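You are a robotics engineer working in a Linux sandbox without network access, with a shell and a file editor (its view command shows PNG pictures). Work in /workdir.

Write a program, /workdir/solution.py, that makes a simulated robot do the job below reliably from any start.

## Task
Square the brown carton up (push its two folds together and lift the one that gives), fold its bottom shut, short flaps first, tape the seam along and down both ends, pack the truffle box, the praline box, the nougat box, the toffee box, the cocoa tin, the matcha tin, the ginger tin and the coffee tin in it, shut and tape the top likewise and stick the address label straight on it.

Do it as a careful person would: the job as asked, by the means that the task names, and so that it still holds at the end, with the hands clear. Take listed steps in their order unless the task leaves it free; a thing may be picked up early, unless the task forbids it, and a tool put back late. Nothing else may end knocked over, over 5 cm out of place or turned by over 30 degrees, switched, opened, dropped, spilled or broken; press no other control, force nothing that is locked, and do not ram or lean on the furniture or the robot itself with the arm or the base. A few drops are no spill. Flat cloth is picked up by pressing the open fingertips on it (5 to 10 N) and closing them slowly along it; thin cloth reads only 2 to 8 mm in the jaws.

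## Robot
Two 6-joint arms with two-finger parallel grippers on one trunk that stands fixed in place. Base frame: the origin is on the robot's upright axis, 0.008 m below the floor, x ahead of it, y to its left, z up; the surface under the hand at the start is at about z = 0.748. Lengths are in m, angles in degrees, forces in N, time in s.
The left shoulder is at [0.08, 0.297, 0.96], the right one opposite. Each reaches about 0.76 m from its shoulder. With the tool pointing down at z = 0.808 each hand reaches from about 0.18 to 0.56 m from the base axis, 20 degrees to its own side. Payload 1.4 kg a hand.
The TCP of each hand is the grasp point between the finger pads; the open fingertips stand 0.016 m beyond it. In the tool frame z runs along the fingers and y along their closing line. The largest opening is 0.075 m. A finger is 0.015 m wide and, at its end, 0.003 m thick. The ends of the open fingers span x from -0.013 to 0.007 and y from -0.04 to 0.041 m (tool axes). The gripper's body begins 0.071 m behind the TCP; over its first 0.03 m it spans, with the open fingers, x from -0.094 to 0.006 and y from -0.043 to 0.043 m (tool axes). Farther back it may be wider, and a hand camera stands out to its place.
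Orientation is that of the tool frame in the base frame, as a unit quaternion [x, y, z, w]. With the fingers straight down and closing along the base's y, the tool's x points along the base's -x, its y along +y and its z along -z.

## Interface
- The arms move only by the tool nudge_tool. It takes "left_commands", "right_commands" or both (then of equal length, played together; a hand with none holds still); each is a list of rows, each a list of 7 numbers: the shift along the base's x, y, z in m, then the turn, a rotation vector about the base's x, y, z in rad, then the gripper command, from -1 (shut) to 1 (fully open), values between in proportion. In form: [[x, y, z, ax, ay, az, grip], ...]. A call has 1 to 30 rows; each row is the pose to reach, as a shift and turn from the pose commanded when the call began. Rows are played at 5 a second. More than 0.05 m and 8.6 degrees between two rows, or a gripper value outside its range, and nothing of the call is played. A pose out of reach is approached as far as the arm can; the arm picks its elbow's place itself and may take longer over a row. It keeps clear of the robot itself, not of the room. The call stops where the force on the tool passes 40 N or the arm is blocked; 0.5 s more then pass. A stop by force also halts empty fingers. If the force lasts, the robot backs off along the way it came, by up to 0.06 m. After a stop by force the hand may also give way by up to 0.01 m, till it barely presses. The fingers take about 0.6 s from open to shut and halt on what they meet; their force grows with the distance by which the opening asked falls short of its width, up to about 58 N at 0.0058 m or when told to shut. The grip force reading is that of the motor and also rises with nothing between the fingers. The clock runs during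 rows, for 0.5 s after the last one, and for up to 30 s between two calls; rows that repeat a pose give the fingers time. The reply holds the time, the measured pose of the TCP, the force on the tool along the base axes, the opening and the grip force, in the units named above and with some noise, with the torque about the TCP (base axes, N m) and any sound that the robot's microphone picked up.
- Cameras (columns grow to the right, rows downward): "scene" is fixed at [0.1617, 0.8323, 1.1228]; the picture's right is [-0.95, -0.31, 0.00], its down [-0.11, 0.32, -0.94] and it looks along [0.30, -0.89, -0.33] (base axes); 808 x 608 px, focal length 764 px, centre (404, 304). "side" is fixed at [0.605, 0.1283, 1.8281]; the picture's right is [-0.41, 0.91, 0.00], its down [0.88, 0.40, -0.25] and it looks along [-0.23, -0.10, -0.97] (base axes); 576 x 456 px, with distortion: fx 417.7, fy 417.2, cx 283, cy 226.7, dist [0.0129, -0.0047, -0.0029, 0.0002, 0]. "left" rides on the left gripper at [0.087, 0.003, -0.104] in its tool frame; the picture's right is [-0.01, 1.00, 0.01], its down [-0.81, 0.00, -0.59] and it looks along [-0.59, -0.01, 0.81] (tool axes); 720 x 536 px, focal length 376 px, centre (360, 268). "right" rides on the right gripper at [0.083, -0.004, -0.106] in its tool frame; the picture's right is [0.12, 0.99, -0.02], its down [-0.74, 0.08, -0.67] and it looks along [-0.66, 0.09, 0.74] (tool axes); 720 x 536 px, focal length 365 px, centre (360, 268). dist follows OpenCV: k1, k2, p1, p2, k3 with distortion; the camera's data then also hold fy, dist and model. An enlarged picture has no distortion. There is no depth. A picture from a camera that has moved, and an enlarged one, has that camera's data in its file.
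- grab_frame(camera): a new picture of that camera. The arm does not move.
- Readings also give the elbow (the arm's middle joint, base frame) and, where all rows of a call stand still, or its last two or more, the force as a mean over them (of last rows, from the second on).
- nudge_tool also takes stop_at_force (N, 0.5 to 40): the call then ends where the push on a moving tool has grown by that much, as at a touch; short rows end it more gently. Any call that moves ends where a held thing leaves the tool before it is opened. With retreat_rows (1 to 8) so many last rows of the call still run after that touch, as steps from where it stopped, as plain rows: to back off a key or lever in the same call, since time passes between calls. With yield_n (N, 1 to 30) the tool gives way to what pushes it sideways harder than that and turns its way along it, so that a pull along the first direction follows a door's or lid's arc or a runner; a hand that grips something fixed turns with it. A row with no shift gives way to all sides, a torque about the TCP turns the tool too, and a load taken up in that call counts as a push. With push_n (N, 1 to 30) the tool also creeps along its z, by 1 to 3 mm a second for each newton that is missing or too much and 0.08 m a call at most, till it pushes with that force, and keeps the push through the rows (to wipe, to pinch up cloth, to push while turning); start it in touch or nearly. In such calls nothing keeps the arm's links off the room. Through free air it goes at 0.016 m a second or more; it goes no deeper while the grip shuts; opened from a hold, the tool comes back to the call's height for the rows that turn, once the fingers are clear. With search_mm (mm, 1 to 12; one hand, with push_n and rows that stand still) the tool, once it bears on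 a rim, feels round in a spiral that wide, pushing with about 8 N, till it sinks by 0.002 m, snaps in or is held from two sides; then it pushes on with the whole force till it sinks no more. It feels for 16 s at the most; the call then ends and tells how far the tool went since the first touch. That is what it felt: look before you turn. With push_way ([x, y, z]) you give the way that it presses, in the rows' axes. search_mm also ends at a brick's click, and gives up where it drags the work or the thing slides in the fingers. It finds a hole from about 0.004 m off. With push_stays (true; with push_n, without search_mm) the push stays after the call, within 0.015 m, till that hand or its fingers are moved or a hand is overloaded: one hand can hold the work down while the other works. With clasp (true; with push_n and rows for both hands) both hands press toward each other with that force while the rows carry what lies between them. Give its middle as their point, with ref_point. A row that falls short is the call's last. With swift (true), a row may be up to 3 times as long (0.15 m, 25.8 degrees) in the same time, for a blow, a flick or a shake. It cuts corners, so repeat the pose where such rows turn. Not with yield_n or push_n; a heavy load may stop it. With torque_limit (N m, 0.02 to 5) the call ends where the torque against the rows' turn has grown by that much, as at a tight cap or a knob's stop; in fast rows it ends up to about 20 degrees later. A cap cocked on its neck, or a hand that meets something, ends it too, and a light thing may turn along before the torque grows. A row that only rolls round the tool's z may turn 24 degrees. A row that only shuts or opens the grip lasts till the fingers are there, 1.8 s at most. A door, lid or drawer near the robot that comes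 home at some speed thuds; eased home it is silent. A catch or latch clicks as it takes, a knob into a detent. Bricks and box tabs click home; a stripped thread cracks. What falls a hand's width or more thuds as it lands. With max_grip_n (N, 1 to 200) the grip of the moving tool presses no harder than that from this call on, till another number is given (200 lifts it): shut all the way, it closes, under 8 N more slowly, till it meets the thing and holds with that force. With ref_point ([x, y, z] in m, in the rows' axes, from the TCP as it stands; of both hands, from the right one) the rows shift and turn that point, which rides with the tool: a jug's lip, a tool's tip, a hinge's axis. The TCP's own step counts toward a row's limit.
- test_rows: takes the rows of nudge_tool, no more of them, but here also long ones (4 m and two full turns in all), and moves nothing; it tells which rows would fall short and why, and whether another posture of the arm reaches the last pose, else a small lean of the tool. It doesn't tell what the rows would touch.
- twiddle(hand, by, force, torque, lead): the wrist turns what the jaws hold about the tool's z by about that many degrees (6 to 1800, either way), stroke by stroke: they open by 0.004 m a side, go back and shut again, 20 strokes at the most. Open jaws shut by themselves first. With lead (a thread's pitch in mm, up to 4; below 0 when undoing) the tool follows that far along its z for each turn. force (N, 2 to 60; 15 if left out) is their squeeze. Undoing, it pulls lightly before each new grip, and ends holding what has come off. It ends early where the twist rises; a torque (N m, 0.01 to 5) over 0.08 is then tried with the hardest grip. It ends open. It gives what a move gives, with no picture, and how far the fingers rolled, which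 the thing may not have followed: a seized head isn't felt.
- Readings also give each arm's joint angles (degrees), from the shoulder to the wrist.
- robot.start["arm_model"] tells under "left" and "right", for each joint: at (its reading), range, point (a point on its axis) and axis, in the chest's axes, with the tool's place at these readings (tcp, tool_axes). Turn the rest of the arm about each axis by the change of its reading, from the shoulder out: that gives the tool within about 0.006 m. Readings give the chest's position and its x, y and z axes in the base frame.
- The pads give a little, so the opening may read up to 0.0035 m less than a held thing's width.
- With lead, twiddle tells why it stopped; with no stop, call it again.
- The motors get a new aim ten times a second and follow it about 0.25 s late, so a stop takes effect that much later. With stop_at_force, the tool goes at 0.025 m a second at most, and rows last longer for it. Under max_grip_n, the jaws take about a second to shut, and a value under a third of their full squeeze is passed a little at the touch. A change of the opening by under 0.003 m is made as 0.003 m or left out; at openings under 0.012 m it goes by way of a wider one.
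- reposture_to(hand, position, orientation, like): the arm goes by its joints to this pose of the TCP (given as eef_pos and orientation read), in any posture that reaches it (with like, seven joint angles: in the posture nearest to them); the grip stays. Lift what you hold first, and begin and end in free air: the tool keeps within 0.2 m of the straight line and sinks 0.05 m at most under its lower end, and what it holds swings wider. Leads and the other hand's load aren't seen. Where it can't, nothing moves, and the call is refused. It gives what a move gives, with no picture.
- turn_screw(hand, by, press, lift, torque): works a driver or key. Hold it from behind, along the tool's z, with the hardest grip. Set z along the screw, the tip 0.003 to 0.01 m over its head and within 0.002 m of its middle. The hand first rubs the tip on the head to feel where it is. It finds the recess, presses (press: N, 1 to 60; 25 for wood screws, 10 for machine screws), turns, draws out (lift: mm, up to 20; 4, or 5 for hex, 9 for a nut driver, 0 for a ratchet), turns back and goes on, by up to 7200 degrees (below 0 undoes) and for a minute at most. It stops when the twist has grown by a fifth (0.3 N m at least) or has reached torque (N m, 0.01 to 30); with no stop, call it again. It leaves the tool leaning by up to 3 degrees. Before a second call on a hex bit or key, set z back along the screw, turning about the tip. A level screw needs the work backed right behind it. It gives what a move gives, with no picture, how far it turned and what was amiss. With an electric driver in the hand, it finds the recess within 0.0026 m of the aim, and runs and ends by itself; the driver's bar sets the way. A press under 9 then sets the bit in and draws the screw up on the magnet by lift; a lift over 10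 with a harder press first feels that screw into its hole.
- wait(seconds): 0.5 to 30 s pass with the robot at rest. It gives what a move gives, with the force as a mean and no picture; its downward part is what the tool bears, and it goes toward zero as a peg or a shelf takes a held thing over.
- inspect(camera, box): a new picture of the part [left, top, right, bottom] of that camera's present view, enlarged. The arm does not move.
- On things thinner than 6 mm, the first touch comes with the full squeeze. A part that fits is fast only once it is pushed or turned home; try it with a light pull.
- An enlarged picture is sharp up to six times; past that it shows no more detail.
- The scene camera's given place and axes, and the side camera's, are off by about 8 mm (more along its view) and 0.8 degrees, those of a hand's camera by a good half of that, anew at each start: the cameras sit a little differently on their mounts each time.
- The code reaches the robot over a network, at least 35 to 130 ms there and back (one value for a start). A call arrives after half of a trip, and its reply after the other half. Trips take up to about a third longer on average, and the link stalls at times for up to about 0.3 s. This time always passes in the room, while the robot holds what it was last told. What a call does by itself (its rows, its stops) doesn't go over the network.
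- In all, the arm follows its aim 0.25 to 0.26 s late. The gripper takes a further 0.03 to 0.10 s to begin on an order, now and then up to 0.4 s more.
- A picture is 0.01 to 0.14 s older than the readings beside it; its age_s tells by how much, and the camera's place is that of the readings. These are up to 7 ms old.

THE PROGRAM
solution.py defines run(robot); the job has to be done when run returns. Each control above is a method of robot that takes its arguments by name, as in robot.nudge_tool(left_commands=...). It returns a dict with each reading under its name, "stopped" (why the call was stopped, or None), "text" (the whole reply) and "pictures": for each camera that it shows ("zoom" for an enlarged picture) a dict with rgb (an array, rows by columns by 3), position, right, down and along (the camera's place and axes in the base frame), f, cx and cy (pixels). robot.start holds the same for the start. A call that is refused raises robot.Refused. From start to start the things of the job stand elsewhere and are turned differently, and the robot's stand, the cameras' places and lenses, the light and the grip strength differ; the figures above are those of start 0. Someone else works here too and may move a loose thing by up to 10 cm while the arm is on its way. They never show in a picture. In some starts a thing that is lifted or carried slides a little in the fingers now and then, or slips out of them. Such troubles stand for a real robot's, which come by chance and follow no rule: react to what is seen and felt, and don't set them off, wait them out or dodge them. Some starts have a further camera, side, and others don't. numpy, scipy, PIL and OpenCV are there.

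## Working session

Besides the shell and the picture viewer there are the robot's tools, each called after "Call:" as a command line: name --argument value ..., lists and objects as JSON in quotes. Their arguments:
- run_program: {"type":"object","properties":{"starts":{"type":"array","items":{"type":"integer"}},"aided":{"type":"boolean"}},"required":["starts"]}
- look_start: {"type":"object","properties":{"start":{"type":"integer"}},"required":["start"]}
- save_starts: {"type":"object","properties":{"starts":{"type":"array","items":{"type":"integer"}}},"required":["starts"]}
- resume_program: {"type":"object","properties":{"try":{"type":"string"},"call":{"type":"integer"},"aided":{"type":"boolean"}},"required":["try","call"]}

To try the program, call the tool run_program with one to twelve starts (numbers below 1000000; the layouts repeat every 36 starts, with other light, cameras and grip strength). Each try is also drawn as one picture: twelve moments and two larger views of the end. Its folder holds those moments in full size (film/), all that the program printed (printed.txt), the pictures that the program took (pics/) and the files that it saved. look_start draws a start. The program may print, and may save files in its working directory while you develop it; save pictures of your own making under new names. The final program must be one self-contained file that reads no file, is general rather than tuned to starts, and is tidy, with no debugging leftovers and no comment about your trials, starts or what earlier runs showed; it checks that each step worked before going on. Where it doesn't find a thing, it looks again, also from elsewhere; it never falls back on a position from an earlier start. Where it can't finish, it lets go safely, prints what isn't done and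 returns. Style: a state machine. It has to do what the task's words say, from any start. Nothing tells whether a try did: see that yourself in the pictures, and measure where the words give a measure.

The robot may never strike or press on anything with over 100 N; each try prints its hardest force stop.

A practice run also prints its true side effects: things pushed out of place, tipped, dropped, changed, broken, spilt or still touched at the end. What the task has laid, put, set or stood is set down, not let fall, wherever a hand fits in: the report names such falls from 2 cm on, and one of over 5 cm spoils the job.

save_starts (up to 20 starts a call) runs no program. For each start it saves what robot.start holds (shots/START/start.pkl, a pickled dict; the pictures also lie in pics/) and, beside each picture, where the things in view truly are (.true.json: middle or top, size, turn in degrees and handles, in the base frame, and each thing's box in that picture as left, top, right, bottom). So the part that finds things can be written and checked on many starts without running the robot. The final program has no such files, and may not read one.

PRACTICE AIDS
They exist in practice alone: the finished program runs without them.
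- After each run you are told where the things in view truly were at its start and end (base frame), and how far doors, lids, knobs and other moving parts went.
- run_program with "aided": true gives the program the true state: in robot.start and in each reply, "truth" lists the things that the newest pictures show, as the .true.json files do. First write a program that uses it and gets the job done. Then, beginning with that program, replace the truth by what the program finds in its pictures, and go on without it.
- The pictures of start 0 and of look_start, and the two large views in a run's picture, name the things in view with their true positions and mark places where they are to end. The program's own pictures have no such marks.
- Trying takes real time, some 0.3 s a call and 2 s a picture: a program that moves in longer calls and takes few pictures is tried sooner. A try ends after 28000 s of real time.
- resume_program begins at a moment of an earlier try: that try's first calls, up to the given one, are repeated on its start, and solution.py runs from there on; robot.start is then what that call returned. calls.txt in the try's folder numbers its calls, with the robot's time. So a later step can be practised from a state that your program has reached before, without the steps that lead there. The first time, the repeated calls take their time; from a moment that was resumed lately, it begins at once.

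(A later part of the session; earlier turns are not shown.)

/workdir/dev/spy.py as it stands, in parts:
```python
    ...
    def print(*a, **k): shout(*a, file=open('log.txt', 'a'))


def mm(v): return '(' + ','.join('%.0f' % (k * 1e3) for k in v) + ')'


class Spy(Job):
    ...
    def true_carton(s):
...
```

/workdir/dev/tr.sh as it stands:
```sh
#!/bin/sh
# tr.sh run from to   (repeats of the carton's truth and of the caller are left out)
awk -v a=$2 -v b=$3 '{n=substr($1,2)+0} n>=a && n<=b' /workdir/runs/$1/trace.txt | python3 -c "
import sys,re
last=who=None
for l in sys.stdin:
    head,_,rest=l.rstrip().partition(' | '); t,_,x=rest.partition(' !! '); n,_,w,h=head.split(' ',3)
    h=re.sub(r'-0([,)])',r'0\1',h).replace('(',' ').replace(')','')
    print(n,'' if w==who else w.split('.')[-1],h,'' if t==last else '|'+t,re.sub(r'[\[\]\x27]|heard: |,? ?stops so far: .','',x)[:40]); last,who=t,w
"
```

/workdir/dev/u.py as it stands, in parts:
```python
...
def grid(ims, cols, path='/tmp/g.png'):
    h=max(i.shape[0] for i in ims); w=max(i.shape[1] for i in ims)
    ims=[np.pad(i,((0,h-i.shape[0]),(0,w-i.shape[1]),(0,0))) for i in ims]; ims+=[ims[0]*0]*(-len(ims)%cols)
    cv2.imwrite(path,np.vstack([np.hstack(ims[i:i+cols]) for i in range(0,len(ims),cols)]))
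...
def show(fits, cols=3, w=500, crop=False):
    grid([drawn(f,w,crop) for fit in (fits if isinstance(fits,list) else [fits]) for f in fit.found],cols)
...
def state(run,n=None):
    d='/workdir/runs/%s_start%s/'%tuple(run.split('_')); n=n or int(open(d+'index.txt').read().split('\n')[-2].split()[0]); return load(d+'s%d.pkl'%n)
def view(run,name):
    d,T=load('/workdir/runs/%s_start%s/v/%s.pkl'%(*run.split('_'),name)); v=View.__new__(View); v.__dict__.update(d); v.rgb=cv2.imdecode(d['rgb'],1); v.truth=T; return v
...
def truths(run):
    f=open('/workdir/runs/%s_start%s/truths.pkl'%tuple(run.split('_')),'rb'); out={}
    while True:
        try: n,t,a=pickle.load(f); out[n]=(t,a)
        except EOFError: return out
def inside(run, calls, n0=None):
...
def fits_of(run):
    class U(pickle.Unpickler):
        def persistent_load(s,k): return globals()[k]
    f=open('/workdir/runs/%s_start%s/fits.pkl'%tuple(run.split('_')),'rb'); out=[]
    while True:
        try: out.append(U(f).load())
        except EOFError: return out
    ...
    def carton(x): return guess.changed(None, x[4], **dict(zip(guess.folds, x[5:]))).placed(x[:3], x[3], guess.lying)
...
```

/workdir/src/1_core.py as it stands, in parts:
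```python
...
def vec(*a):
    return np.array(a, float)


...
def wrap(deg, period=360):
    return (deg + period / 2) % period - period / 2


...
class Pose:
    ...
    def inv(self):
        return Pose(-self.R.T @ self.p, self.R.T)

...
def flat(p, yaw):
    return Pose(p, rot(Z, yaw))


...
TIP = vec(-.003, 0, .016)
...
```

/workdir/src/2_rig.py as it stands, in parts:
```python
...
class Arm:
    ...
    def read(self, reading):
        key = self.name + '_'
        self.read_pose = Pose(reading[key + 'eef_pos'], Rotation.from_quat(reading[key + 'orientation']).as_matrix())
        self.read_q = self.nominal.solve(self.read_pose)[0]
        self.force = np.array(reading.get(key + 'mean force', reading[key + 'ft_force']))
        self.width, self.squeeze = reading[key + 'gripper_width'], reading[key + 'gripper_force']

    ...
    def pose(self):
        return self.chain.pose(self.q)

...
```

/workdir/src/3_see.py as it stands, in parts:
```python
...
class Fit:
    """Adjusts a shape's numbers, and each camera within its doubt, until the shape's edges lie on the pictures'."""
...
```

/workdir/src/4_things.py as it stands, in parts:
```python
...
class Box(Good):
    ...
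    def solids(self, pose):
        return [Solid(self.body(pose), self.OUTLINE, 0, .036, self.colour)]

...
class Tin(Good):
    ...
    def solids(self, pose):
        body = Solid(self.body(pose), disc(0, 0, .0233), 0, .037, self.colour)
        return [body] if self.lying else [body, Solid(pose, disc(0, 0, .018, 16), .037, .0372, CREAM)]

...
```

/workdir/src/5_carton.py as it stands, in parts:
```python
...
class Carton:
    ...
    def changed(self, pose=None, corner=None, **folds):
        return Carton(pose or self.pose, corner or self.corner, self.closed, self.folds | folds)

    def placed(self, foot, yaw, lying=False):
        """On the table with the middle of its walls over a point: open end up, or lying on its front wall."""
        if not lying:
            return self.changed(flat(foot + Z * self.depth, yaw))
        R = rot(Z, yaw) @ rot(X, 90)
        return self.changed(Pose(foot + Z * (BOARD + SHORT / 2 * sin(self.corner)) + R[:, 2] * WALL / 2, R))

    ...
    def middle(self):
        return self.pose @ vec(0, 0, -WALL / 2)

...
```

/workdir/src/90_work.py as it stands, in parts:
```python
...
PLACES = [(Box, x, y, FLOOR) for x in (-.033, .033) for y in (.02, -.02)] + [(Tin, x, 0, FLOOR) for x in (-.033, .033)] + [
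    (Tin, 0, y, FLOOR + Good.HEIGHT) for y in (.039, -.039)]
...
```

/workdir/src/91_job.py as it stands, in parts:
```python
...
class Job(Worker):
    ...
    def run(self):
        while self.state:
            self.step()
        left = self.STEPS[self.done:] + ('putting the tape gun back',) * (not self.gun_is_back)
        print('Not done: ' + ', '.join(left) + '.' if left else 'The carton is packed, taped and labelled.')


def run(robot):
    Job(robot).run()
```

```bash
cd /workdir; cat dev/lg.sh; dev/lg.sh 083 | cut -c1-190
```

```text
#!/bin/sh
# lg.sh run [starts]: anomalies in the logs
r=$1; shift
for d in $(if [ $# -gt 0 ]; then for s in $@; do echo /workdir/runs/${r}_start$s; done; else ls -d /workdir/runs/${r}_start*; fi); do echo "--- ${d##*/}"; python3 - $d/log.txt <<'PY'
import sys,re
L=open(sys.argv[1]).read().split('\n')
for i,l in enumerate(L):
    if not l or l.startswith(('=','gauge','  places','Not done')) or re.search(r"None \[('heard: (snap|rip)',? ?)+\]",l): continue
    if 'crease' in l and 'held thing left' in l: continue
    m=re.search(r' off \((-?\d+),(-?\d+)\) (-?\d+)',l)
    if m and max(abs(int(k)) for k in m.groups())<8: continue
    m=re.search(r'see (\S+) \((-?\d+),(-?\d+),\d+\) y(-?\d+) .. c(\d+).*T\((-?\d+),(-?\d+),\d+\) y(-?\d+) t-?\d+ c(\d+)',l)
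    if m:
        s,x,y,a,c,X,Y,A,C=map(float,m.groups())
        if s>1.1 and (l.endswith('?') or max(abs(x-X),abs(y-Y))<7 and abs(a-A)<3 and abs(c-C)<5): continue
    n='' if l[0]==' ' else next((re.search(r'#\d+',k).group()+' ' for k in L[i:] if k.startswith('=')),'')
    print(n+l.strip().replace('; the commanded pose is now the measured one','')[:170])
PY
done
--- 083_start0
#328 bare 2 facing 0.52
#328 The tape is missing in places.
#389 bare 2 facing 0.52
#389 The tape is missing in places.
#451 bare 2 facing 0.52
#451 The tape is missing in places.
#696 pack: the coffee tin was not where it had been
#1289 fold: there is no headway
#1296 fold: there is no headway
#1303 fold: there is no headway
#1310 fold: there is no headway
#1317 fold: there is no headway
#1324 fold: there is no headway
--- 083_start1
#308 bare 0 facing 0.55
#342 gather: the left hand does not reach [0.746 0.239 0.769]
#352 cocoa tin off (1,8) 0
#1208 fold: there is no headway
#1215 fold: there is no headway
#1222 fold: there is no headway
#1229 fold: there is no headway
#1236 fold: there is no headway
#1243 fold: there is no headway
--- 083_start12
#318 bare 2 facing 0.45
#318 The tape is missing in places.
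#379 bare 2 facing 0.45
#379 The tape is missing in places.
#441 bare 2 facing 0.45
#441 The tape is missing in places.
#490 pack: the praline box has shifted
#563 pack: the truffle box was not where it had been
#1021 bare 2 facing 0.44
#1021 The tape is missing in places.
#1080 bare 1 facing 0.45
#1080 The tape is missing in places.
!! 1081 grasp.travel out of reach ['right hand out of reach, approached as far as the arm can: row 17 (row 17: the arm would m']
#1081 tape: an arm was stopped on its way: out of reach
#1095 bare 2 facing 0.44
#1095 The tape is missing in places.
!! 1096 grasp.travel out of reach ['right hand out of reach, approached as far as the arm can: row 16 (row 16: the arm would m']
#1096 tape: an arm was stopped on its way: out of reach
#1110 bare 2 facing 0.44
#1110 The tape is missing in places.
!! 1111 grasp.travel out of reach ['right hand out of reach, approached as far as the arm can: row 20 (row 20: the arm would m']
#1111 tape: an arm was stopped on its way: out of reach
#1125 bare 2 facing 0.44
#1125 The tape is missing in places.
!! 1126 grasp.travel out of reach ['right hand out of reach, approached as far as the arm can: row 16 (row 16: the arm would m']
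#1126 tape: an arm was stopped on its way: out of reach
#1140 bare 2 facing 0.44
#1140 The tape is missing in places.
!! 1141 grasp.travel out of reach ['right hand out of reach, approached as far as the arm can: row 18 (row 18: the arm would m']
#1141 tape: an arm was stopped on its way: out of reach
--- 083_start13
#336 bare 0 facing 0.55
#718 see 1.10 (492,-123,54) y-47 UP c90 f67/2/2/-3 | T(496,-123,53) y-47 t90 c88 f66/-1/-0/-1
#739 see 1.10 (491,-123,54) y-48 UP c90 f68/65/2/-2 | T(496,-123,53) y-47 t90 c88 f66/73/-0/-1
#758 see 1.09 (489,-117,54) y-48 UP c90 f93/65/2/-2 | T(492,-117,53) y-47 t90 c88 f96/73/-0/-1
#775 see 1.09 (488,-119,54) y-50 UP c90 f93/93/2/-2 | T(492,-119,53) y-49 t90 c88 f96/96/-0/-1
!! 850 roll_tape.float_roller out of reach ['right hand out of reach, approached as far as the arm can: row 1 (row 1: the arm would mee']
#859 tape: the roller left its course
#880 bare 2 facing 0.47
#880 The tape is missing in places.
!! 915 roll_tape.float_roller out of reach ['right hand out of reach, approached as far as the arm can: row 3 (row 3: the arm would mee']
#919 tape: the roller left its course
#940 bare 2 facing 0.45
#940 The tape is missing in places.
!! 975 roll_tape.float_roller out of reach ['right hand out of reach, approached as far as the arm can: row 3 (row 3: the arm would mee']
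#983 tape: the roller left its course
#1003 bare 2 facing 0.40
#1003 The tape is missing in places.
#1078 bare 0 facing 0.45
#1124 see 1.07 (475,-131,54) y-47 UP c90 f90/90/88/88 | T(475,-132,53) y-46 t90 c88 f96/96/90/90
The carton is packed, taped and labelled.
--- 083_start5
#95 see 1.09 (397,93,74) y-81 LY c62 f2/-2/-0/-3 | T(397,96,74) y-81 t0 c62 f0/0/0/0
#306 bare 0 facing 0.53
#603 see 1.10 (409,42,54) y-119 UP c90 f-2/2/2/-4 | T(410,41,52) y-119 t90 c88 f-1/1/-0/-3
!! 772 roll_tape.float_roller out of reach ['right hand out of reach, approached as far as the arm can: row 1 (row 1: the arm would mee']
#780 tape: the roller left its course
#800 bare 3 facing 0.39
#800 The tape is missing in places.
#867 bare 1 facing 0.40
#867 The tape is missing in places.
#931 bare 1 facing 0.40
#931 The tape is missing in places.
#996 bare 1 facing 0.40
#996 The tape is missing in places.
#1043 see 1.10 (526,-142,53) y-45 UP c90 f90/90/90/89 | T(523,-142,52) y-45 t90 c88 f94/97/90/90?
#1043 The label is stuck on askew.
#1047 see 1.10 (526,-142,53) y-45 UP c90 f90/90/90/89 | T(523,-142,52) y-45 t90 c88 f94/97/90/90?
The carton is packed, taped and labelled.
--- 083_start6
#51 prepare: the praline box was not where it had been
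#322 bare 0 facing 0.48
#651 see 1.10 (477,-121,54) y-49 UP c90 f-1/3/-0/-2 | T(451,-84,52) y-49 t90 c88 f-1/1/-1/-3?
#1072 fold: there is no headway
#1079 fold: there is no headway
#1086 fold: there is no headway
#1093 fold: there is no headway
#1100 fold: there is no headway
#1107 fold: there is no headway
--- 083_start8
#110 see 1.10 (391,27,78) y-89 LY c67 f-0/-1/-3/-2 | T(393,30,77) y-89 t0 c66 f0/0/0/0
#366 bare 0 facing 0.51
#414 see 1.10 (414,55,55) y-119 UP c90 f-1/1/0/-0 | T(346,-16,92) y-120 t90 c88 f-0/-0/-0/-0?
#424 pack: the praline box was not where it had been
#664 see 1.08 (415,56,54) y-121 UP c90 f-1/1/0/-2 | T(414,53,52) y-121 t90 c88 f-0/0/-1/-1?
#779 fold: the jaws do not get over the right wall
#792 fold: the jaws do not get over the right wall
#804 fold: the jaws do not get over the right wall
#817 fold: the jaws do not get over the right wall
#830 fold: the jaws do not get over the right wall
#842 fold: the jaws do not get over the right wall
--- 083_start9
#19 survey: the left hand finds no place to look from
#39 survey: the left hand finds no place to look from
#59 survey: the left hand finds no place to look from
#79 survey: the left hand finds no place to look from
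#99 survey: the left hand finds no place to look from
#119 survey: the left hand finds no place to look from
```

```bash
cd /workdir; for s in 0 1 6 8; do echo "-- $s"; sed -n '/= pack -> stand/,$p' runs/083_start$s/log.txt | grep -v '^=' | sed 's/ UP//; s/ t90//; s/see //' | cut -c1-110 | head -12; done; sed -n '/^def edge_plan/,/^def shutting_plan/p' src/6_plans.py | head -60
```

```text
-- 0
  #770 1.15 (434,-119,54) y-55 c90 f2/0/0/-3 | T(418,11,52) y-55 c88 f-3/90/-0/90?
  #785 1.16 (431,-129,54) y-52 c90 f2/-1/-0/-4 | T(429,-124,52) y-52 c88 f-1/-0/-0/-3?
  #806 1.14 (446,-137,54) y-51 c90 f70/-2/-1/-4 | T(444,-132,52) y-51 c88 f67/-0/-0/-3?
  #828 1.14 (446,-134,53) y-51 c90 f70/66/-1/-2 | T(443,-130,52) y-51 c88 f67/68/-0/-3
  #843 1.15 (448,-135,53) y-50 c90 f93/67/-1/-2 | T(446,-133,52) y-50 c88 f78/68/-0/-3
  #855 1.18 (433,-127,53) y-51 c90 f93/68/-1/-4 | T(439,-130,52) y-50 c88 f78/68/-0/-3?
  #870 1.16 (436,-136,54) y-53 c90 f93/68/-1/-4 | T(434,-131,52) y-52 c88 f78/91/-0/-3?
  #890 1.16 (448,-125,53) y-49 c90 f93/68/1/-3 | T(447,-122,52) y-49 c88 f78/91/1/-3?
  #902 1.14 (446,-123,54) y-50 c90 f93/68/1/-4 | T(446,-121,52) y-50 c88 f78/91/1/-3?
  #922 1.14 (447,-120,53) y-49 c90 f93/68/1/-2 | T(445,-118,52) y-49 c88 f78/91/1/-3?
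  #934 1.15 (448,-120,53) y-50 c90 f93/68/1/-3 | T(445,-118,52) y-49 c88 f78/91/1/-3?
  #948 1.14 (448,-121,53) y-50 c90 f93/68/0/-4 | T(445,-118,52) y-49 c88 f78/91/1/-3?
-- 1
  #650 1.17 (480,-127,54) y-49 c90 f2/-1/1/-2 | T(477,-125,53) y-49 c88 f-1/-0/1/-3?
  #671 1.18 (497,-130,53) y-47 c90 f66/2/1/-4 | T(498,-130,53) y-47 c88 f65/-0/0/-3?
  #692 1.19 (499,-129,53) y-47 c90 f68/25/0/-3 | T(496,-125,53) y-47 c88 f65/70/0/-3?
  #711 1.18 (499,-129,53) y-47 c90 f68/25/0/-3 | T(496,-125,53) y-47 c88 f65/72/0/-3?
  #730 1.18 (499,-129,53) y-47 c90 f68/25/0/-3 | T(496,-125,53) y-47 c88 f65/74/0/-3?
  #749 1.18 (499,-129,53) y-47 c90 f69/25/0/-4 | T(496,-125,53) y-47 c88 f65/75/0/-3?
  #768 1.18 (499,-129,53) y-47 c90 f68/25/0/-3 | T(496,-125,53) y-47 c88 f65/76/0/-3?
  #787 1.18 (499,-129,53) y-47 c90 f68/25/0/-3 | T(496,-125,53) y-47 c88 f65/76/0/-3?
  #806 1.18 (499,-129,53) y-47 c90 f69/25/0/-3 | T(496,-125,53) y-47 c88 f65/77/0/-3?
  #825 1.18 (499,-129,53) y-47 c90 f69/25/0/-3 | T(496,-125,53) y-47 c88 f65/77/0/-3?
  #844 1.17 (499,-129,53) y-47 c90 f69/25/0/-3 | T(496,-124,53) y-47 c88 f65/77/0/-3?
  #864 1.18 (499,-129,53) y-47 c90 f69/25/0/-3 | T(496,-124,53) y-47 c88 f65/77/0/-3?
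-- 6
  #651 1.10 (477,-121,54) y-49 c90 f-1/3/-0/-2 | T(451,-84,52) y-49 c88 f-1/1/-1/-3?
  #673 1.11 (488,-126,53) y-48 c90 f65/1/-1/-3 | T(484,-123,52) y-48 c88 f66/1/-1/-3?
  #695 1.12 (484,-122,54) y-48 c90 f67/65/-1/-1 | T(483,-122,52) y-48 c88 f66/68/-1/-3?
  #710 1.14 (483,-118,53) y-48 c90 f93/65/-1/-2 | T(482,-121,52) y-48 c88 f77/68/-1/-3?
  #725 1.14 (481,-120,54) y-50 c90 f93/65/-1/-1 | T(481,-121,52) y-50 c88 f77/90/-1/-3?
  #743 1.15 (514,-103,53) y-46 c90 f93/65/1/-2 | T(499,-113,52) y-46 c88 f77/90/1/-3?
  #758 1.13 (512,-103,53) y-47 c90 f93/65/1/-2 | T(497,-112,52) y-47 c88 f80/90/1/-3?
  #773 1.13 (514,-108,53) y-48 c90 f93/65/1/-2 | T(513,-107,52) y-48 c88 f80/96/1/-3?
  #795 1.13 (543,-100,53) y-42 c90 f93/65/-2/-4 | T(530,-106,52) y-43 c88 f80/96/-2/-3?
  #816 1.15 (567,-93,53) y-41 c90 f94/65/-2/-3 | T(543,-104,52) y-41 c88 f80/96/-1/-3?
  #829 1.19 (519,-100,53) y-59 c90 f94/65/-1/-2 | T(510,-98,52) y-59 c88 f80/96/-1/-3?
  #842 1.20 (518,-99,53) y-59 c90 f94/65/-1/-2 | T(510,-98,52) y-59 c88 f80/96/-1/-3?
-- 8
  #679 1.12 (481,-120,54) y-50 c90 f3/-1/1/-2 | T(478,-117,52) y-49 c88 f-1/0/-1/-1?
  #701 1.12 (493,-119,54) y-47 c90 f71/-2/1/-2 | T(489,-117,52) y-46 c88 f68/0/-1/-1?
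  #723 1.14 (489,-116,55) y-47 c90 f72/65/0/-1 | T(487,-113,52) y-46 c88 f67/69/-1/-1?
  !! 734 fold.crease None ['stopped in row 1 (right hand): the held thing left the tool; the commanded pose is
  #740 1.16 (488,-113,54) y-47 c90 f93/65/1/-2 | T(485,-110,52) y-46 c88 f97/69/-1/-1?
  #755 1.16 (487,-114,54) y-48 c90 f93/65/1/-2 | T(485,-111,52) y-47 c88 f97/78/-1/-1?
  #773 1.15 (493,-112,54) y-47 c90 f93/65/12/-2 | T(491,-109,52) y-47 c88 f97/78/11/-1?
fold: the jaws do not get over the right wall
  #786 1.16 (493,-111,54) y-47 c90 f93/65/12/-2 | T(491,-109,52) y-47 c88 f97/78/11/-1?
fold: the jaws do not get over the right wall
  #799 1.15 (493,-111,54) y-47 c90 f93/65/11/-1 | T(491,-109,52) y-47 c88 f97/78/11/-1?
fold: the jaws do not get over the right wall
def edge_plan(side, start=0):
    """In the carton's frame: the fingertips lie across a flap's free edge and press it down along its arc."""
    carton = Carton(folds=dict.fromkeys(ENDS, 95 * (side in SIDES)) | {'front': 45 * (side == 'back')})
    hinge, half = carton.hinge(side)
    force, lowest = (9, -.045) if side in ENDS else (13, .003)
    arc = [(rot(Y, -a) @ vec(BOARD * min(.5 + a / 60, 1), 0, FLAP) + X * .008 * (a / 52) ** 2, np.interp(a, (25, 52), (force, 4)))
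           for a in [start] + [a for a in (6, 13, 22, 32, 42, 52) if a > start + 4]]
    points = [(arc[0][0] + Z * .014, 0), *arc, *((vec(-.056, 0, z), 4) for z in np.linspace(.03, lowest, 5 if side in ENDS else 3))]
    ways = ((abs(lean) / 300 + abs(off) * 2 + abs(skew) / 120,
             [Aim(tip_at(p + vec(.005 * (turn < 0), off, 0), rot(Z, skew) @ rot(X, lean) @ frame(-Z, turn * X)), -Z * f).within(hinge)
              for p, f in points])
            for turn, lean, skew, off in product((1, -1)[:1 + (side in SIDES)], range(-40, 41, 10), range(-30, 31, 15), np.linspace(-.5, .5, 5) * half))
    return Plan(ways, 0, carton.blocks([side]))


@cache
def squeeze_plan(side):
    """In the carton's frame: the open jaws come down astride an end wall and its bent flap, and close on both."""
    carton = Carton(folds=dict.fromkeys(ENDS, 70))
    points = ((-.012, .05, 0), (-.012, 0, 3), (-.012, -.03, 3), (-.003, -.03, 0))

    def way(turn, lean, tilt, off):
        R = rot(X, lean) @ rot(Y, tilt) @ frame(-Z, turn * Y)
        return [Aim(tip_at(vec(x, off, z), R), -Z * f).within(carton.hinge(side)[0]) for x, z, f in points]

    return Plan(((abs(k[1]) / 200 + abs(k[2]) / 70 + abs(k[3]) * 2, way(*k)) for k in product(
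        (1, -1), range(-40, 41, 10), (-10, 0, 10), (-.04, -.02, 0, .02, .04))), Arm.FULL, carton.blocks([side]))


@cache
def shutting_plan():
```

```bash
cd /workdir; grep -n "def inside" -A12 dev/u.py; grep -n "^LONG\|^BOARD" src/*.py; dev/tr.sh 083_start6 696 722 | cut -c1-150; dev/tr.sh 083_start8 741 752 | cut -c1-150
```

```text
62:def inside(run, calls, n0=None):
63-    job=state(run,n0); T=truths(run); last={}
64-    for n in calls:
65-        if n not in T: continue
66-        t,a=T[n]; job.truth=t; m,yaw,*_=job.true_carton(); C=flat((*m[:2],job.table.z),yaw).inv()
67-        p=C@job.left.chain.pose(a[0][0]); s='%d tip%s z%s'%(n,mm(p@TIP),np.round(p.R[:2,2]*57).astype(int))
68-        for g in job.goods:
69-            k=t.get(g.name); q=C@(job.G@vec(*k['centre']))
70-            if abs(q[0])<.12 and abs(q[1])<.09:
71-                d=' %s%s y%.0f t%.0f'%(g.name[:4],mm(q),wrap(k.get('yaw',0)-yaw,90),k.get('tilt',0))
72-                if d!=last.get(g.name): s+=d; last[g.name]=d
73-        print(s)
74-def labels(run, a, b):
src/5_carton.py:5:LONG, SHORT, WALL, FLAP, BOARD, SLOT = .23, .16, .101, .08, .0035, .0043
#696 travel r 540,-211,152 e 1,0,2 F -10,-1,-3 w75 |T(483,-122,52) y-48 t90 c88 f66/68/-1/-3? 
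#697 settle r 539,-212,150 e 0,0,-1 F 2,0,1 w75  
#701 crease r 533,-212,72 e -5,-1,1 F 1,0,3 w75 |T(483,-122,52) y-48 t90 c88 f115/68/-1/-3? 
#702  r 533,-213,74 e -12,5,4 F -7,0,1 w50 |T(484,-123,52) y-47 t90 c88 f116/68/-1/-3? 
#703  r 536,-216,74 e -8,3,4 F -4,0,0 w31 |T(482,-121,52) y-48 t90 c88 f129/68/-1/-3? 
#704  r 537,-216,75 e -8,3,4 F -3,-1,2 w26 |T(482,-121,52) y-48 t90 c88 f133/68/-1/-3? 
#705  r 537,-216,75 e -8,3,4 F -2,-1,2 w26  
#706  r 536,-211,146 e -2,1,-5 F -1,0,-1 w75 |T(482,-121,52) y-48 t90 c88 f77/68/-1/-3? 
#707 travel l 379,83,257 e -5,1,-1 F 1,0,0 w75 r 333,-203,307 e 2,0,0 F 2,0,0 w75  
#711 travel r 385,-68,152 e 1,0,2 F -6,-3,-1 w75 l 279,452,247 e -5,-1,-2 F 0,-1,0 w75  
#712 settle r 385,-68,151 e 1,1,0 F 2,0,1 w75  
#716 crease r 385,-69,73 e 1,0,2 F -1,0,3 w75 |T(482,-121,52) y-48 t90 c88 f77/116/-1/-3? 
#717  r 385,-70,73 e 7,-8,3 F 0,-3,1 w50 |T(478,-118,52) y-49 t90 c88 f77/117/-1/-3? 
#718  r 381,-64,73 e 3,-2,2 F -1,-1,1 w28 |T(479,-119,52) y-49 t90 c88 f77/134/-1/-3? 
#719  r 379,-62,72 e 1,0,2 F -1,-1,1 w12 |T(481,-121,52) y-50 t90 c88 f77/158/-1/-3? 
#720  r 379,-62,72 e 1,0,2 F -1,-1,1 w12  
#721  r 383,-71,145 e -1,-2,-5 F 1,0,0 w75 |T(481,-121,52) y-50 t90 c88 f77/90/-1/-3? 
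#722 travel l 378,90,257 e -5,4,-1 F 0,-1,-1 w75 r 332,-198,307 e 2,1,1 F 0,1,1 w75  
#741 travel r 401,-53,152 e -2,-2,1 F -1,-1,-1 w74 l 290,458,243 e 4,2,-3 F 1,0,1 w74 |T(485,-110,52) y-46 t90 c88 f97/69/-1/-1? 
#742 settle r 404,-51,151 e 1,0,0 F -2,-1,-1 w74  
#746 crease r 404,-51,72 e 1,0,1 F -1,0,3 w74 |T(485,-110,52) y-46 t90 c88 f97/118/-1/-1? 
#747  r 405,-51,72 e 8,-6,1 F 0,-2,0 w50 |T(483,-108,52) y-47 t90 c88 f97/121/-1/-1? 
#748  r 402,-47,72 e 5,-2,1 F 1,0,1 w32 |T(484,-110,52) y-47 t90 c88 f97/133/-1/-1? 
#749  r 403,-48,72 e 6,-3,1 F -1,0,2 w31  
#750  r 403,-48,72 e 6,-3,1 F 0,1,2 w30  
#751  r 405,-53,145 e 2,-1,-6 F -1,1,-1 w75 |T(485,-111,52) y-47 t90 c88 f97/78/-1/-1? 
#752 travel l 403,73,276 e 2,5,-4 F 1,0,0 w74 r 336,-205,305 e 2,-1,0 F 1,0,1 w75  
```

```bash
cd /workdir; cat >> dev/u.py <<'E'
def packed(run,n):
    job=state(run,n); t=job.truth; m,yaw,*_=job.true_carton(); C=flat((*m[:2],job.table.z),yaw).inv()
    print(run,n,' '.join('%s%s%s%s'%(g.name[:3],mm(C@(job.G@vec(*t[g.name]['centre']))),'y%.0f'%wrap(t[g.name].get('yaw',0)-yaw,90)*g.square,'t%.0f'%t[g.name]['tilt']*(t[g.name].get('tilt',0)>2))+'?'*(n-t[g.name]['n']>8) for g in job.goods))
E
grep -h "pack -> stand\|stand -> fold" runs/083_start[068]/log.txt; dev/q <<'E'
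from u import *
import re
for s in (0,1,5,6,8,12,13):
    L=open(f'/workdir/runs/083_start{s}/log.txt').read(); L=L[L.index('pack -> stand'):]
    ns=[int(k) for k in re.findall(r'-> \w+ #(\d+)',L)]
    for n in (ns[0],ns[3]): packed(f'083_{s}',n)
E
```

```text
= stand -> fold #138 241s cpu29
= pack -> stand #755 1293s cpu62
= stand -> fold #785 1334s cpu65
= stand -> fold #142 243s cpu26
= pack -> stand #636 1050s cpu52
= stand -> fold #651 1073s cpu54
= stand -> fold #167 288s cpu34
= pack -> stand #664 1095s cpu73
= stand -> fold #679 1120s cpu76
083_0 755 tru(25,-57,24)y-1t6 pra(-30,-55,25)y-1t8 nou(-26,55,24)y1t6 tof(43,55,25)y-4 coc(-29,0,25)t8 mat(-0,-41,60) gin(31,1,25)t8 cof(2,38,61)t3
083_0 785 tru(25,-56,24)y-0t6 pra(-30,-57,25)y-0t8 nou(-26,55,24)y1t6 tof(42,55,25)y-3 coc(-30,0,25)t8 mat(-0,-40,60) gin(31,1,25)t8 cof(2,39,61)t3
083_1 633 tru(26,57,25)y0t7 pra(-25,57,24)y0t6 nou(24,-57,24)y0t6 tof(-26,-57,25)y0t7 coc(3,41,61) mat(0,-39,61) gin(-28,-0,25)t7 cof(24,3,25)t6
083_1 671 tru(26,57,25)y0t7 pra(-25,57,24)y1t6 nou(25,-56,24)y0t6 tof(-26,-56,25)y0t7 coc(3,42,61) mat(1,-38,60) gin(-28,0,25)t7 cof(24,3,25)t6
083_5 603 tru(-27,57,24)y1t7 pra(-30,-56,25)y0t8 nou(31,55,25)y-2t8 tof(26,-57,24)y0t6 coc(-1,-39,60) mat(31,3,25)t8 gin(-31,-0,25)t8 cof(1,42,60)
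083_5 639 tru(-28,56,24)y2t7 pra(-29,-57,25)y0t8 nou(30,56,25)y-1t8 tof(26,-57,24)y0t6 coc(-0,-39,60) mat(30,2,25)t8 gin(-31,-1,25)t8 cof(-0,41,60)
083_6 636 tru(-31,-57,25)y-0t9 pra(38,56,25)y-2t3 nou(25,-57,24)y-0t6 tof(-26,56,24)y2t6 coc(-3,-41,60) mat(28,1,25)t7 gin(-27,-1,25)t7 cof(2,40,60)
083_6 673 tru(-30,-56,25)y1t8 pra(38,57,25)y-2 nou(25,-56,24)y1t6 tof(-27,56,24)y2t6 coc(-2,-41,60) mat(28,0,24)t7 gin(-28,-0,24)t7 cof(2,41,60)
083_8 664 tru(27,57,24)y-0t7 pra(-28,57,24)y-0t7 nou(-35,-56,25)y-2t10 tof(24,-57,24)y1t6 coc(3,-39,60) mat(28,-2,25)t7 gin(-2,38,60) cof(-33,0,25)t9
083_8 701 tru(26,57,24)y-0t7 pra(-28,57,24)y-0t6 nou(-35,-55,25)y-2t10 tof(22,-57,23)y-0t6 coc(2,-39,60) mat(27,-1,24)t7 gin(-2,39,60) cof(-34,1,25)t9
083_12 729 tru(48,53,25)y-9 pra(-22,55,24)y2t6 nou(-26,-56,24)y-0t7 tof(28,-57,24)y1t7 coc(5,41,61)t3 mat(-21,1,24)t6 gin(-2,-42,60) cof(33,3,25)t9
083_12 765 tru(48,53,25)y-9 pra(-23,55,23)y1t6 nou(-27,-57,24)y-0t7 tof(27,-57,24)y-0t6 coc(5,41,60)t3 mat(-22,-0,24)t6 gin(-2,-42,60) cof(31,2,25)t9
083_13 682 tru(23,-56,25)y-3t6 pra(31,57,25)y0t9 nou(-26,-57,25)y-2t7 tof(-28,56,25)y0t7 coc(-29,1,26)t8 mat(2,42,61) gin(30,3,26)t8 cof(-1,-40,61)
083_13 718 tru(25,-56,25)y-2t6 pra(31,57,25)y0t8 nou(-26,-56,25)y-2t7 tof(-28,56,25)y1t6 coc(-29,2,25)t8 mat(2,44,61) gin(31,3,26)t8 cof(-0,-39,61)
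```

```bash
cd /workdir; grep -n "def stows" -A14 dev/u.py; grep -n "release" runs/083_start0/trace.txt | grep stow | cut -c1-30 | head -4;  grep -n "release" runs/083_start12/trace.txt | grep stow | cut -c1-30 | head -4; grep -n "release" runs/083_start6/trace.txt | grep stow | cut -c1-30 | head -4; grep -n "release" runs/083_start8/trace.txt | grep stow | cut -c1-30 | head -4
```

```text
81:def stows(run):
82-    import re
83-    job=state(run); T=truths(run); L=open('/workdir/runs/%s_start%s/trace.txt'%tuple(run.split('_'))).read().split('\n')
84-    N=[(int(l.split()[0][1:]),l.split()[2]) for l in L if l]
85-    def at(n):
86-        job.truth=T[n][0]; m,yaw,*_=job.true_carton(); return flat((*m[:2],job.table.z),yaw)
87-    for i,(n,w) in enumerate(N):
88-        if w=='stow.lower' and not N[i-1][1].endswith(('lower','lower.settle')):
89-            e=next((k for k,v in N[i:] if v.endswith(('release','recover'))),n); a=N[i-1][0]; C0,C1=at(a),at(e)
90-            tip=lambda k,C: C.inv()@job.left.chain.pose(T[k][1][0][0])
91-            p=tip(e,C1)
92-            print(n,'top',mm((tip(a,C0)@TIP)[:2]),'down',mm(tip(n,C0)@TIP),'end',mm(p@TIP),'z',np.round(p.R[:2,2]*57).astype(int),'cam%+d'%np.sign(p.R[0,0]),'pushed',mm((C0.inv()@C1.p)[:2]),'%.0f'%(C1.yaw-C0.yaw),'age',a-min(T[a][0][k]['n'] for k in ('brown carton','brown carton back wall')))
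93-def fits_of(run):
94-    class U(pickle.Unpickler):
95-        def persistent_load(s,k): return globals()[k]
363:#534 931s stow.release l(4
388:#563 980s stow.release l(4
414:#593 1029s stow.release l(
440:#625 1085s stow.release l(
354:#515 860s stow.release l(4
379:#544 903s stow.release l(4
412:#589 975s stow.release l(4
436:#617 1020s stow.release l(
285:#429 717s stow.release l(4
311:#459 766s stow.release l(4
337:#489 815s stow.release l(4
363:#519 865s stow.release l(3
291:#453 748s stow.release l(4
316:#483 799s stow.release l(4
343:#514 849s stow.release l(4
369:#545 903s stow.release l(3
```

```bash
cd /workdir; dev/q <<'E' | sed -E 's/ (y-?0|t0)//g' | cut -c1-120
from u import *
for r,n,n0 in (('083_0',593,755),('083_12',589,729),('083_6',489,636),('083_8',483,664)): inside(r,range(n-2,n+8),n0)
E
```

```text
591 tip(35,19,47) z[11  7] pral(-31,-57,25) y-2 t9 noug(-25,55,24) y1 t6 toff(39,17,47) y-1 t8
592 tip(34,22,31) z[11  7] toff(38,18,31) y-1 t9
593 tip(34,21,29) z[11  7] toff(38,21,25) y-1
594 tip(34,20,55) z[11  7] toff(38,18,25) y-1
595 tip(34,20,58) z[11  7]
596 tip(31,-16,57) z[11  0]
597 tip(31,-17,32) z[11  0]
598 tip(36,32,30) z[12 10] toff(43,54,25) y-4
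599 tip(32,10,27) z[11  5]
600 tip(33,18,71) z[11  7]
587 tip(36,21,49) z[11  8] truf(43,18,51) y-1 t9 pral(-22,55,24) y2 t6 noug(-27,-57,24) t7
588 tip(36,20,28) z[11  7] truf(43,17,31) y-1 t8
589 tip(37,20,29) z[11  7] truf(43,19,25) y-1
590 tip(37,19,55) z[11  7] truf(42,18,25)
591 tip(36,21,57) z[11  7]
592 tip(35,-16,59) z[11  0]
593 tip(36,-15,33) z[11  0]
594 tip(37,33,30) z[11 10] truf(48,53,25) y-9
595 tip(33,11,29) z[11  5]
596 tip(35,20,73) z[11  7]
487 tip(35,23,48) z[11  8] truf(-31,-57,25) t9 pral(36,19,46) t10 toff(-26,56,24) y2 t6
488 tip(34,24,32) z[11  8] pral(35,21,30) t10
489 tip(34,25,28) z[11  8] pral(36,21,25)
490 tip(34,21,54) z[11  7] pral(35,21,25)
491 tip(34,25,57) z[11  7]
492 tip(31,-11,56) z[11  0]
493 tip(34,-13,32) z[11  0]
494 tip(36,36,30) z[11 10] truf(-30,-56,25) t9 pral(39,57,25) y-2
495 tip(32,8,27) z[11  5]
496 tip(34,17,72) z[11  7]
481 tip(-34,-21,51) z[-11  -4] pral(-28,57,24) y1 t7 noug(-36,-22,51) t3
482 tip(-34,-16,33) z[-11  -4] noug(-36,-17,33) t2
483 tip(-34,-16,31) z[-11  -4] noug(-36,-19,25)
484 tip(-35,-20,60) z[-11  -4]
485 tip(-34,-19,64) z[-11  -4]
486 tip(-34,19,66) z[-11   3]
487 tip(-34,21,37) z[-11   4]
488 tip(-35,-30,34) z[-11  -6] pral(-28,56,24) y1 t7 noug(-37,-56,25) y-1
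489 tip(-32,-14,29) z[-11  -3] pral(-27,56,24) t7 noug(-38,-57,25) y-2
490 tip(-33,-15,71) z[-11  -1]
```

```bash
cd /workdir; cat >> dev/u.py <<'E'
def placings(run):
    import re
    d='/workdir/runs/%s_start%s/'%tuple(run.split('_')); T=truths(run); L=open(d+'trace.txt').read().split('\n'); S=[int(l.split()[0]) for l in open(d+'index.txt')]; out=[]
    for i,l in enumerate(L):
        if 'stow.release' in l:
            n=int(l.split()[0][1:]); j=state(run,min(k for k in S if k>n)); j0=state(run,max(k for k in S if k<n)); k=sum(g.packed for g in j0.goods)
            g=next((a for a,b in zip(j.goods,j0.goods) if a.packed and not b.packed),None)
            if not g: continue
            j.truth=T[n-2][0]; m,yaw,*_=j.true_carton(); C=flat((*m[:2],j.table.z),yaw).inv(); tip=j.left.chain.pose(T[n-2][1][0][0])@TIP; c=lambda t:j.G@vec(*t[g.name]['centre'])
            out.append('%+.0f:tip%.0f cart%+.0f grip%+.0f =%.0f'%tuple(1e3*vec(PLACES[k][1],(j.carton.pose.inv()@tip)[0],(C@j.carton.pose.p)[0],(C@c(j.truth)-C@tip)[0],(C@c(T[n+1][0]))[0])))
    print(run,' | '.join(out[:6]))
E
dev/q <<'E'
from u import *
for s in (0,1,5,6,8,12,13): placings(f'083_{s}')
E
```

```text
083_0 -33:tip-30 cart+2 grip-1 =-27 | -33:tip-29 cart+1 grip-5 =-31 | +33:tip31 cart+3 grip+5 =38 | +33:tip30 cart-0 grip+2 =28 | -33:tip-29 cart+0 grip-3 =-29 | +33:tip31 cart-0 grip+5 =31
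083_1 -33:tip-29 cart+2 grip-0 =-25 | -33:tip-29 cart+1 grip-1 =-26 | +33:tip30 cart+0 grip-1 =26 | +33:tip30 cart-0 grip-0 =28 | -33:tip-30 cart+1 grip-1 =-28 | +33:tip30 cart-0 grip-4 =24
083_5 -33:tip-30 cart+1 grip-1 =-28 | -33:tip-30 cart+1 grip-3 =-28 | +33:tip30 cart+0 grip+5 =31 | +33:tip30 cart+0 grip+2 =30 | -33:tip-30 cart+1 grip-5 =-31 | +33:tip30 cart+0 grip+4 =31
083_6 -33:tip-29 cart+5 grip-4 =-27 | -33:tip-31 cart+2 grip-4 =-31 | +33:tip31 cart+4 grip+2 =35 | +33:tip29 cart-2 grip+2 =26 | -33:tip-29 cart+4 grip-5 =-28 | +33:tip30 cart-1 grip+4 =28
083_8 -33:tip-30 cart-0 grip-2 =-28 | -33:tip-30 cart-4 grip-2 =-36 | +33:tip30 cart-6 grip+5 =26 | +33:tip30 cart-5 grip+2 =24 | -33:tip-30 cart-4 grip-2 =-34 | +33:tip30 cart-4 grip+6 =28
083_12 -33:tip-29 cart+7 grip-4 =-24 | -33:tip-29 cart+3 grip-3 =-27 | +33:tip31 cart+6 grip+7 =42 | +33:tip29 cart-1 grip+7 =31 | -33:tip-29 cart+7 grip-5 =-21 | +33:tip30 cart+0 grip+6 =33
083_13 -33:tip-30 cart-29 grip-4 =-60 | -33:tip-30 cart+1 grip-2 =-28 | +33:tip30 cart-1 grip+3 =30 | +33:tip30 cart-3 grip+1 =26 | -33:tip-30 cart+2 grip-7 =-29 | +33:tip30 cart+0 grip+4 =30
```

```bash
cd /workdir; ls runs/083_start12/v | sort -n | awk -F. '$1+0>640 && $1+0<750{printf $1" "}'; dev/q <<'E'
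from u import *
import os
def last(run,a,b): return sorted((f[:-4] for f in os.listdir('/workdir/runs/%s_start%s/v'%tuple(run.split('_'))) if a<int(f[:-5])<b and f[-5]=='l'))
vs=[view('083_12',n) for n in last('083_12',660,735)][-4:]
vs=[vs[0],vs[-1]]+[view('083_1',n) for n in ('690l','691r')]
print([v.name for v in vs])
grid([cv2.resize(v.rgb[:,:,::-1],None,fx=.6,fy=.6,interpolation=cv2.INTER_AREA) for v in vs],4)
E
```

```text
655l 663l 664r 665s 680l 687l 688r 689s 705l 711l 712r 713s 727l 728r 729s 732l 733r 734s 742l 743r 744s 747l 748r 749s ['705l', '732l', '690l', '691r']
```

View /tmp/g.png

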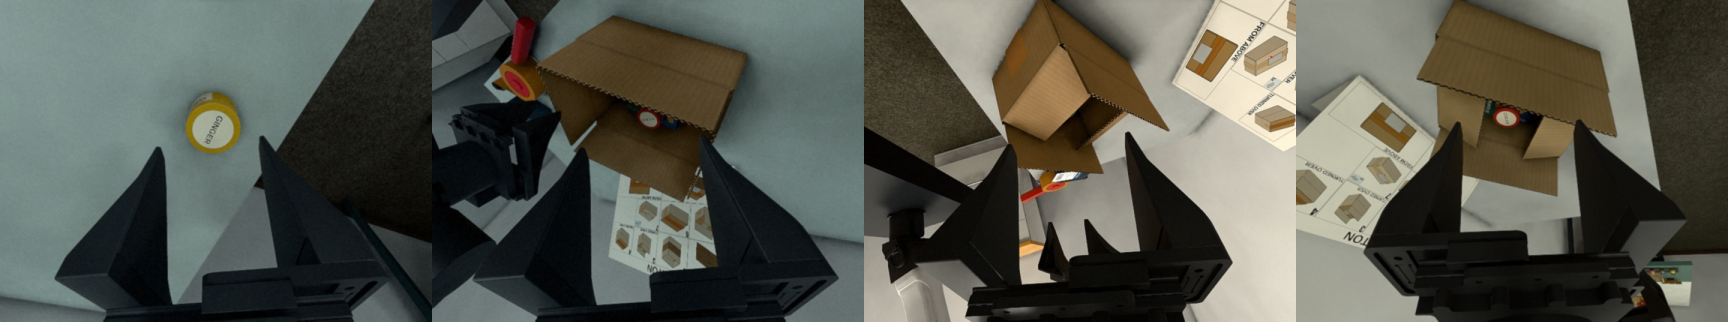

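```bash
cd /workdir; dev/q <<'E'
from u import *
import os
def last(run,a,b): return sorted((f[:-4] for f in os.listdir('/workdir/runs/%s_start%s/v'%tuple(run.split('_'))) if a<int(f[:-5])<b and f[-5]=='l'))
print(last('083_12',570,660))
vs=[view('083_12',n) for n in [last('083_12',570,660)[k] for k in (-4,-2)]+['663l','687l']]
grid([cv2.resize(v.rgb[:,:,::-1],None,fx=.6,fy=.6,interpolation=cv2.INTER_AREA) for v in vs],4)
E
```

```text
['573l', '580l', '602l', '608l', '631l', '638l', '655l']
```

View /tmp/g.png

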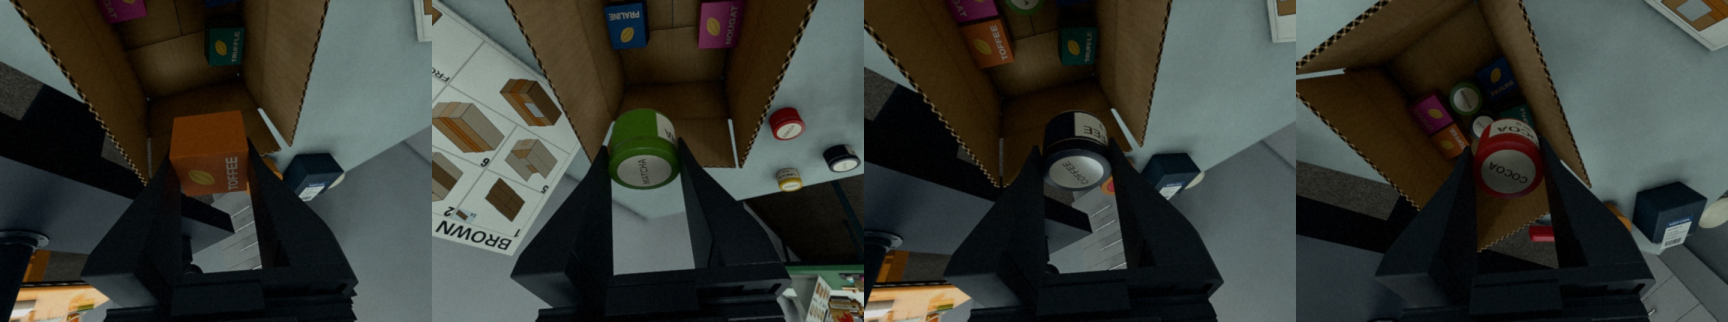

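```bash
cd /workdir; sed -n '/^def fits_of/,/^def jumps/p' dev/u.py | head -24; dev/q <<'E'
from u import *
j=state('083_12',729); F=[]
for names,guess,z,G,T,st in fits_of('083_12'):
    if st=='pack' and int(names[0][:-1])<670:
        views=[view('083_12',n) for n in names]
        for v in views:
            if v.name[-1]=='s': print(mm(v.pose.p-v.given.p),end=' ')
        def carton(x): return guess.changed(None, x[4], **dict(zip(guess.folds, x[5:]))).placed(x[:3], x[3], guess.lying)
        j.truth=T; m,yaw,*_=j.true_carton(); C=flat((*m[:2],z),yaw).inv()
        print(names,end=' ')
        for vs in (views,views[:1],views[1:]):
            f=Fit(lambda x: carton(x).solids(), [*guess.middle[:2], z, guess.pose.yaw, guess.corner, *guess.folds.values()],[.02, .02, .002, 8, .01, 6, 6, 6, 6], vs, (36, 24, 16, 10, 6, 4, 3))
            print(mm(C@f.x[:3]),'%.1f'%(f.x[3]-yaw),f.x[5:].round().astype(int),'%.2f'%f.share,end=' | ')
            if vs is views: F.append(f)
        print()
show([F[2],F[3]],4,400)
E
```

```text
def fits_of(run):
    class U(pickle.Unpickler):
        def persistent_load(s,k): return globals()[k]
    f=open('/workdir/runs/%s_start%s/fits.pkl'%tuple(run.split('_')),'rb'); out=[]
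    while True:
        try: out.append(U(f).load())
        except EOFError: return out
def cfit(views,guess,z):
    def carton(x): return guess.changed(None, x[4], **dict(zip(guess.folds, x[5:]))).placed(x[:3], x[3], guess.lying)
    fit = Fit(lambda x: carton(x).solids(), [*guess.middle[:2], z, guess.pose.yaw, guess.corner, *guess.folds.values()],[.02, .02, .002, 8, .01 if guess.closed else 12, 6, 6, 6, 6], views, (36, 24, 16, 10, 6, 4, 3))
    return fit
def jumps(run):
(7,20,-6) ['506l', '507r', '508s'] (7,2,-0) 0.6 [ 2  1  2 -2] 0.80 | (8,3,-0) 0.5 [ 2  1  2 -2] 0.89 | (4,-1,0) 0.0 [ 2  0  2 -3] 0.59 | 
(7,20,-6) ['535l', '536r', '537s'] (3,1,0) 0.5 [ 2  0  3 -3] 0.74 | (3,1,-0) 0.6 [ 2  0  3 -2] 0.82 | (4,-0,0) 0.1 [ 2  0  2 -3] 0.57 | 
(7,20,-6) ['580l', '581r', '582s'] (6,1,0) 0.5 [ 2  0  2 -3] 0.59 | (-0,4,0) 0.8 [ 2  0  0 -1] 0.59 | (4,-0,0) 0.1 [ 3  0  2 -3] 0.60 | 
(7,20,-6) ['608l', '609r', '610s'] (-1,3,-1) 0.7 [ 2  0  1 -2] 0.70 | (-2,4,-1) 0.5 [ 1  0  1 -1] 0.79 | (4,-0,0) 0.1 [ 2  0  2 -3] 0.63 | 
(7,20,-6) ['638l', '639r', '640s'] (7,3,-0) 0.6 [ 2  1  2 -2] 0.79 | (8,3,-0) 0.6 [ 2  1  2 -1] 0.90 | (3,-0,0) -0.0 [ 2  0  1 -3] 0.62 | 
(7,20,-6) ['663l', '664r', '665s'] (0,3,-0) 0.8 [ 2  1  1 -1] 0.56 | (-1,4,-0) 0.6 [ 1  1  1 -1] 0.65 | (5,0,0) -0.0 [ 2  1  2 -3] 0.62 | 
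```

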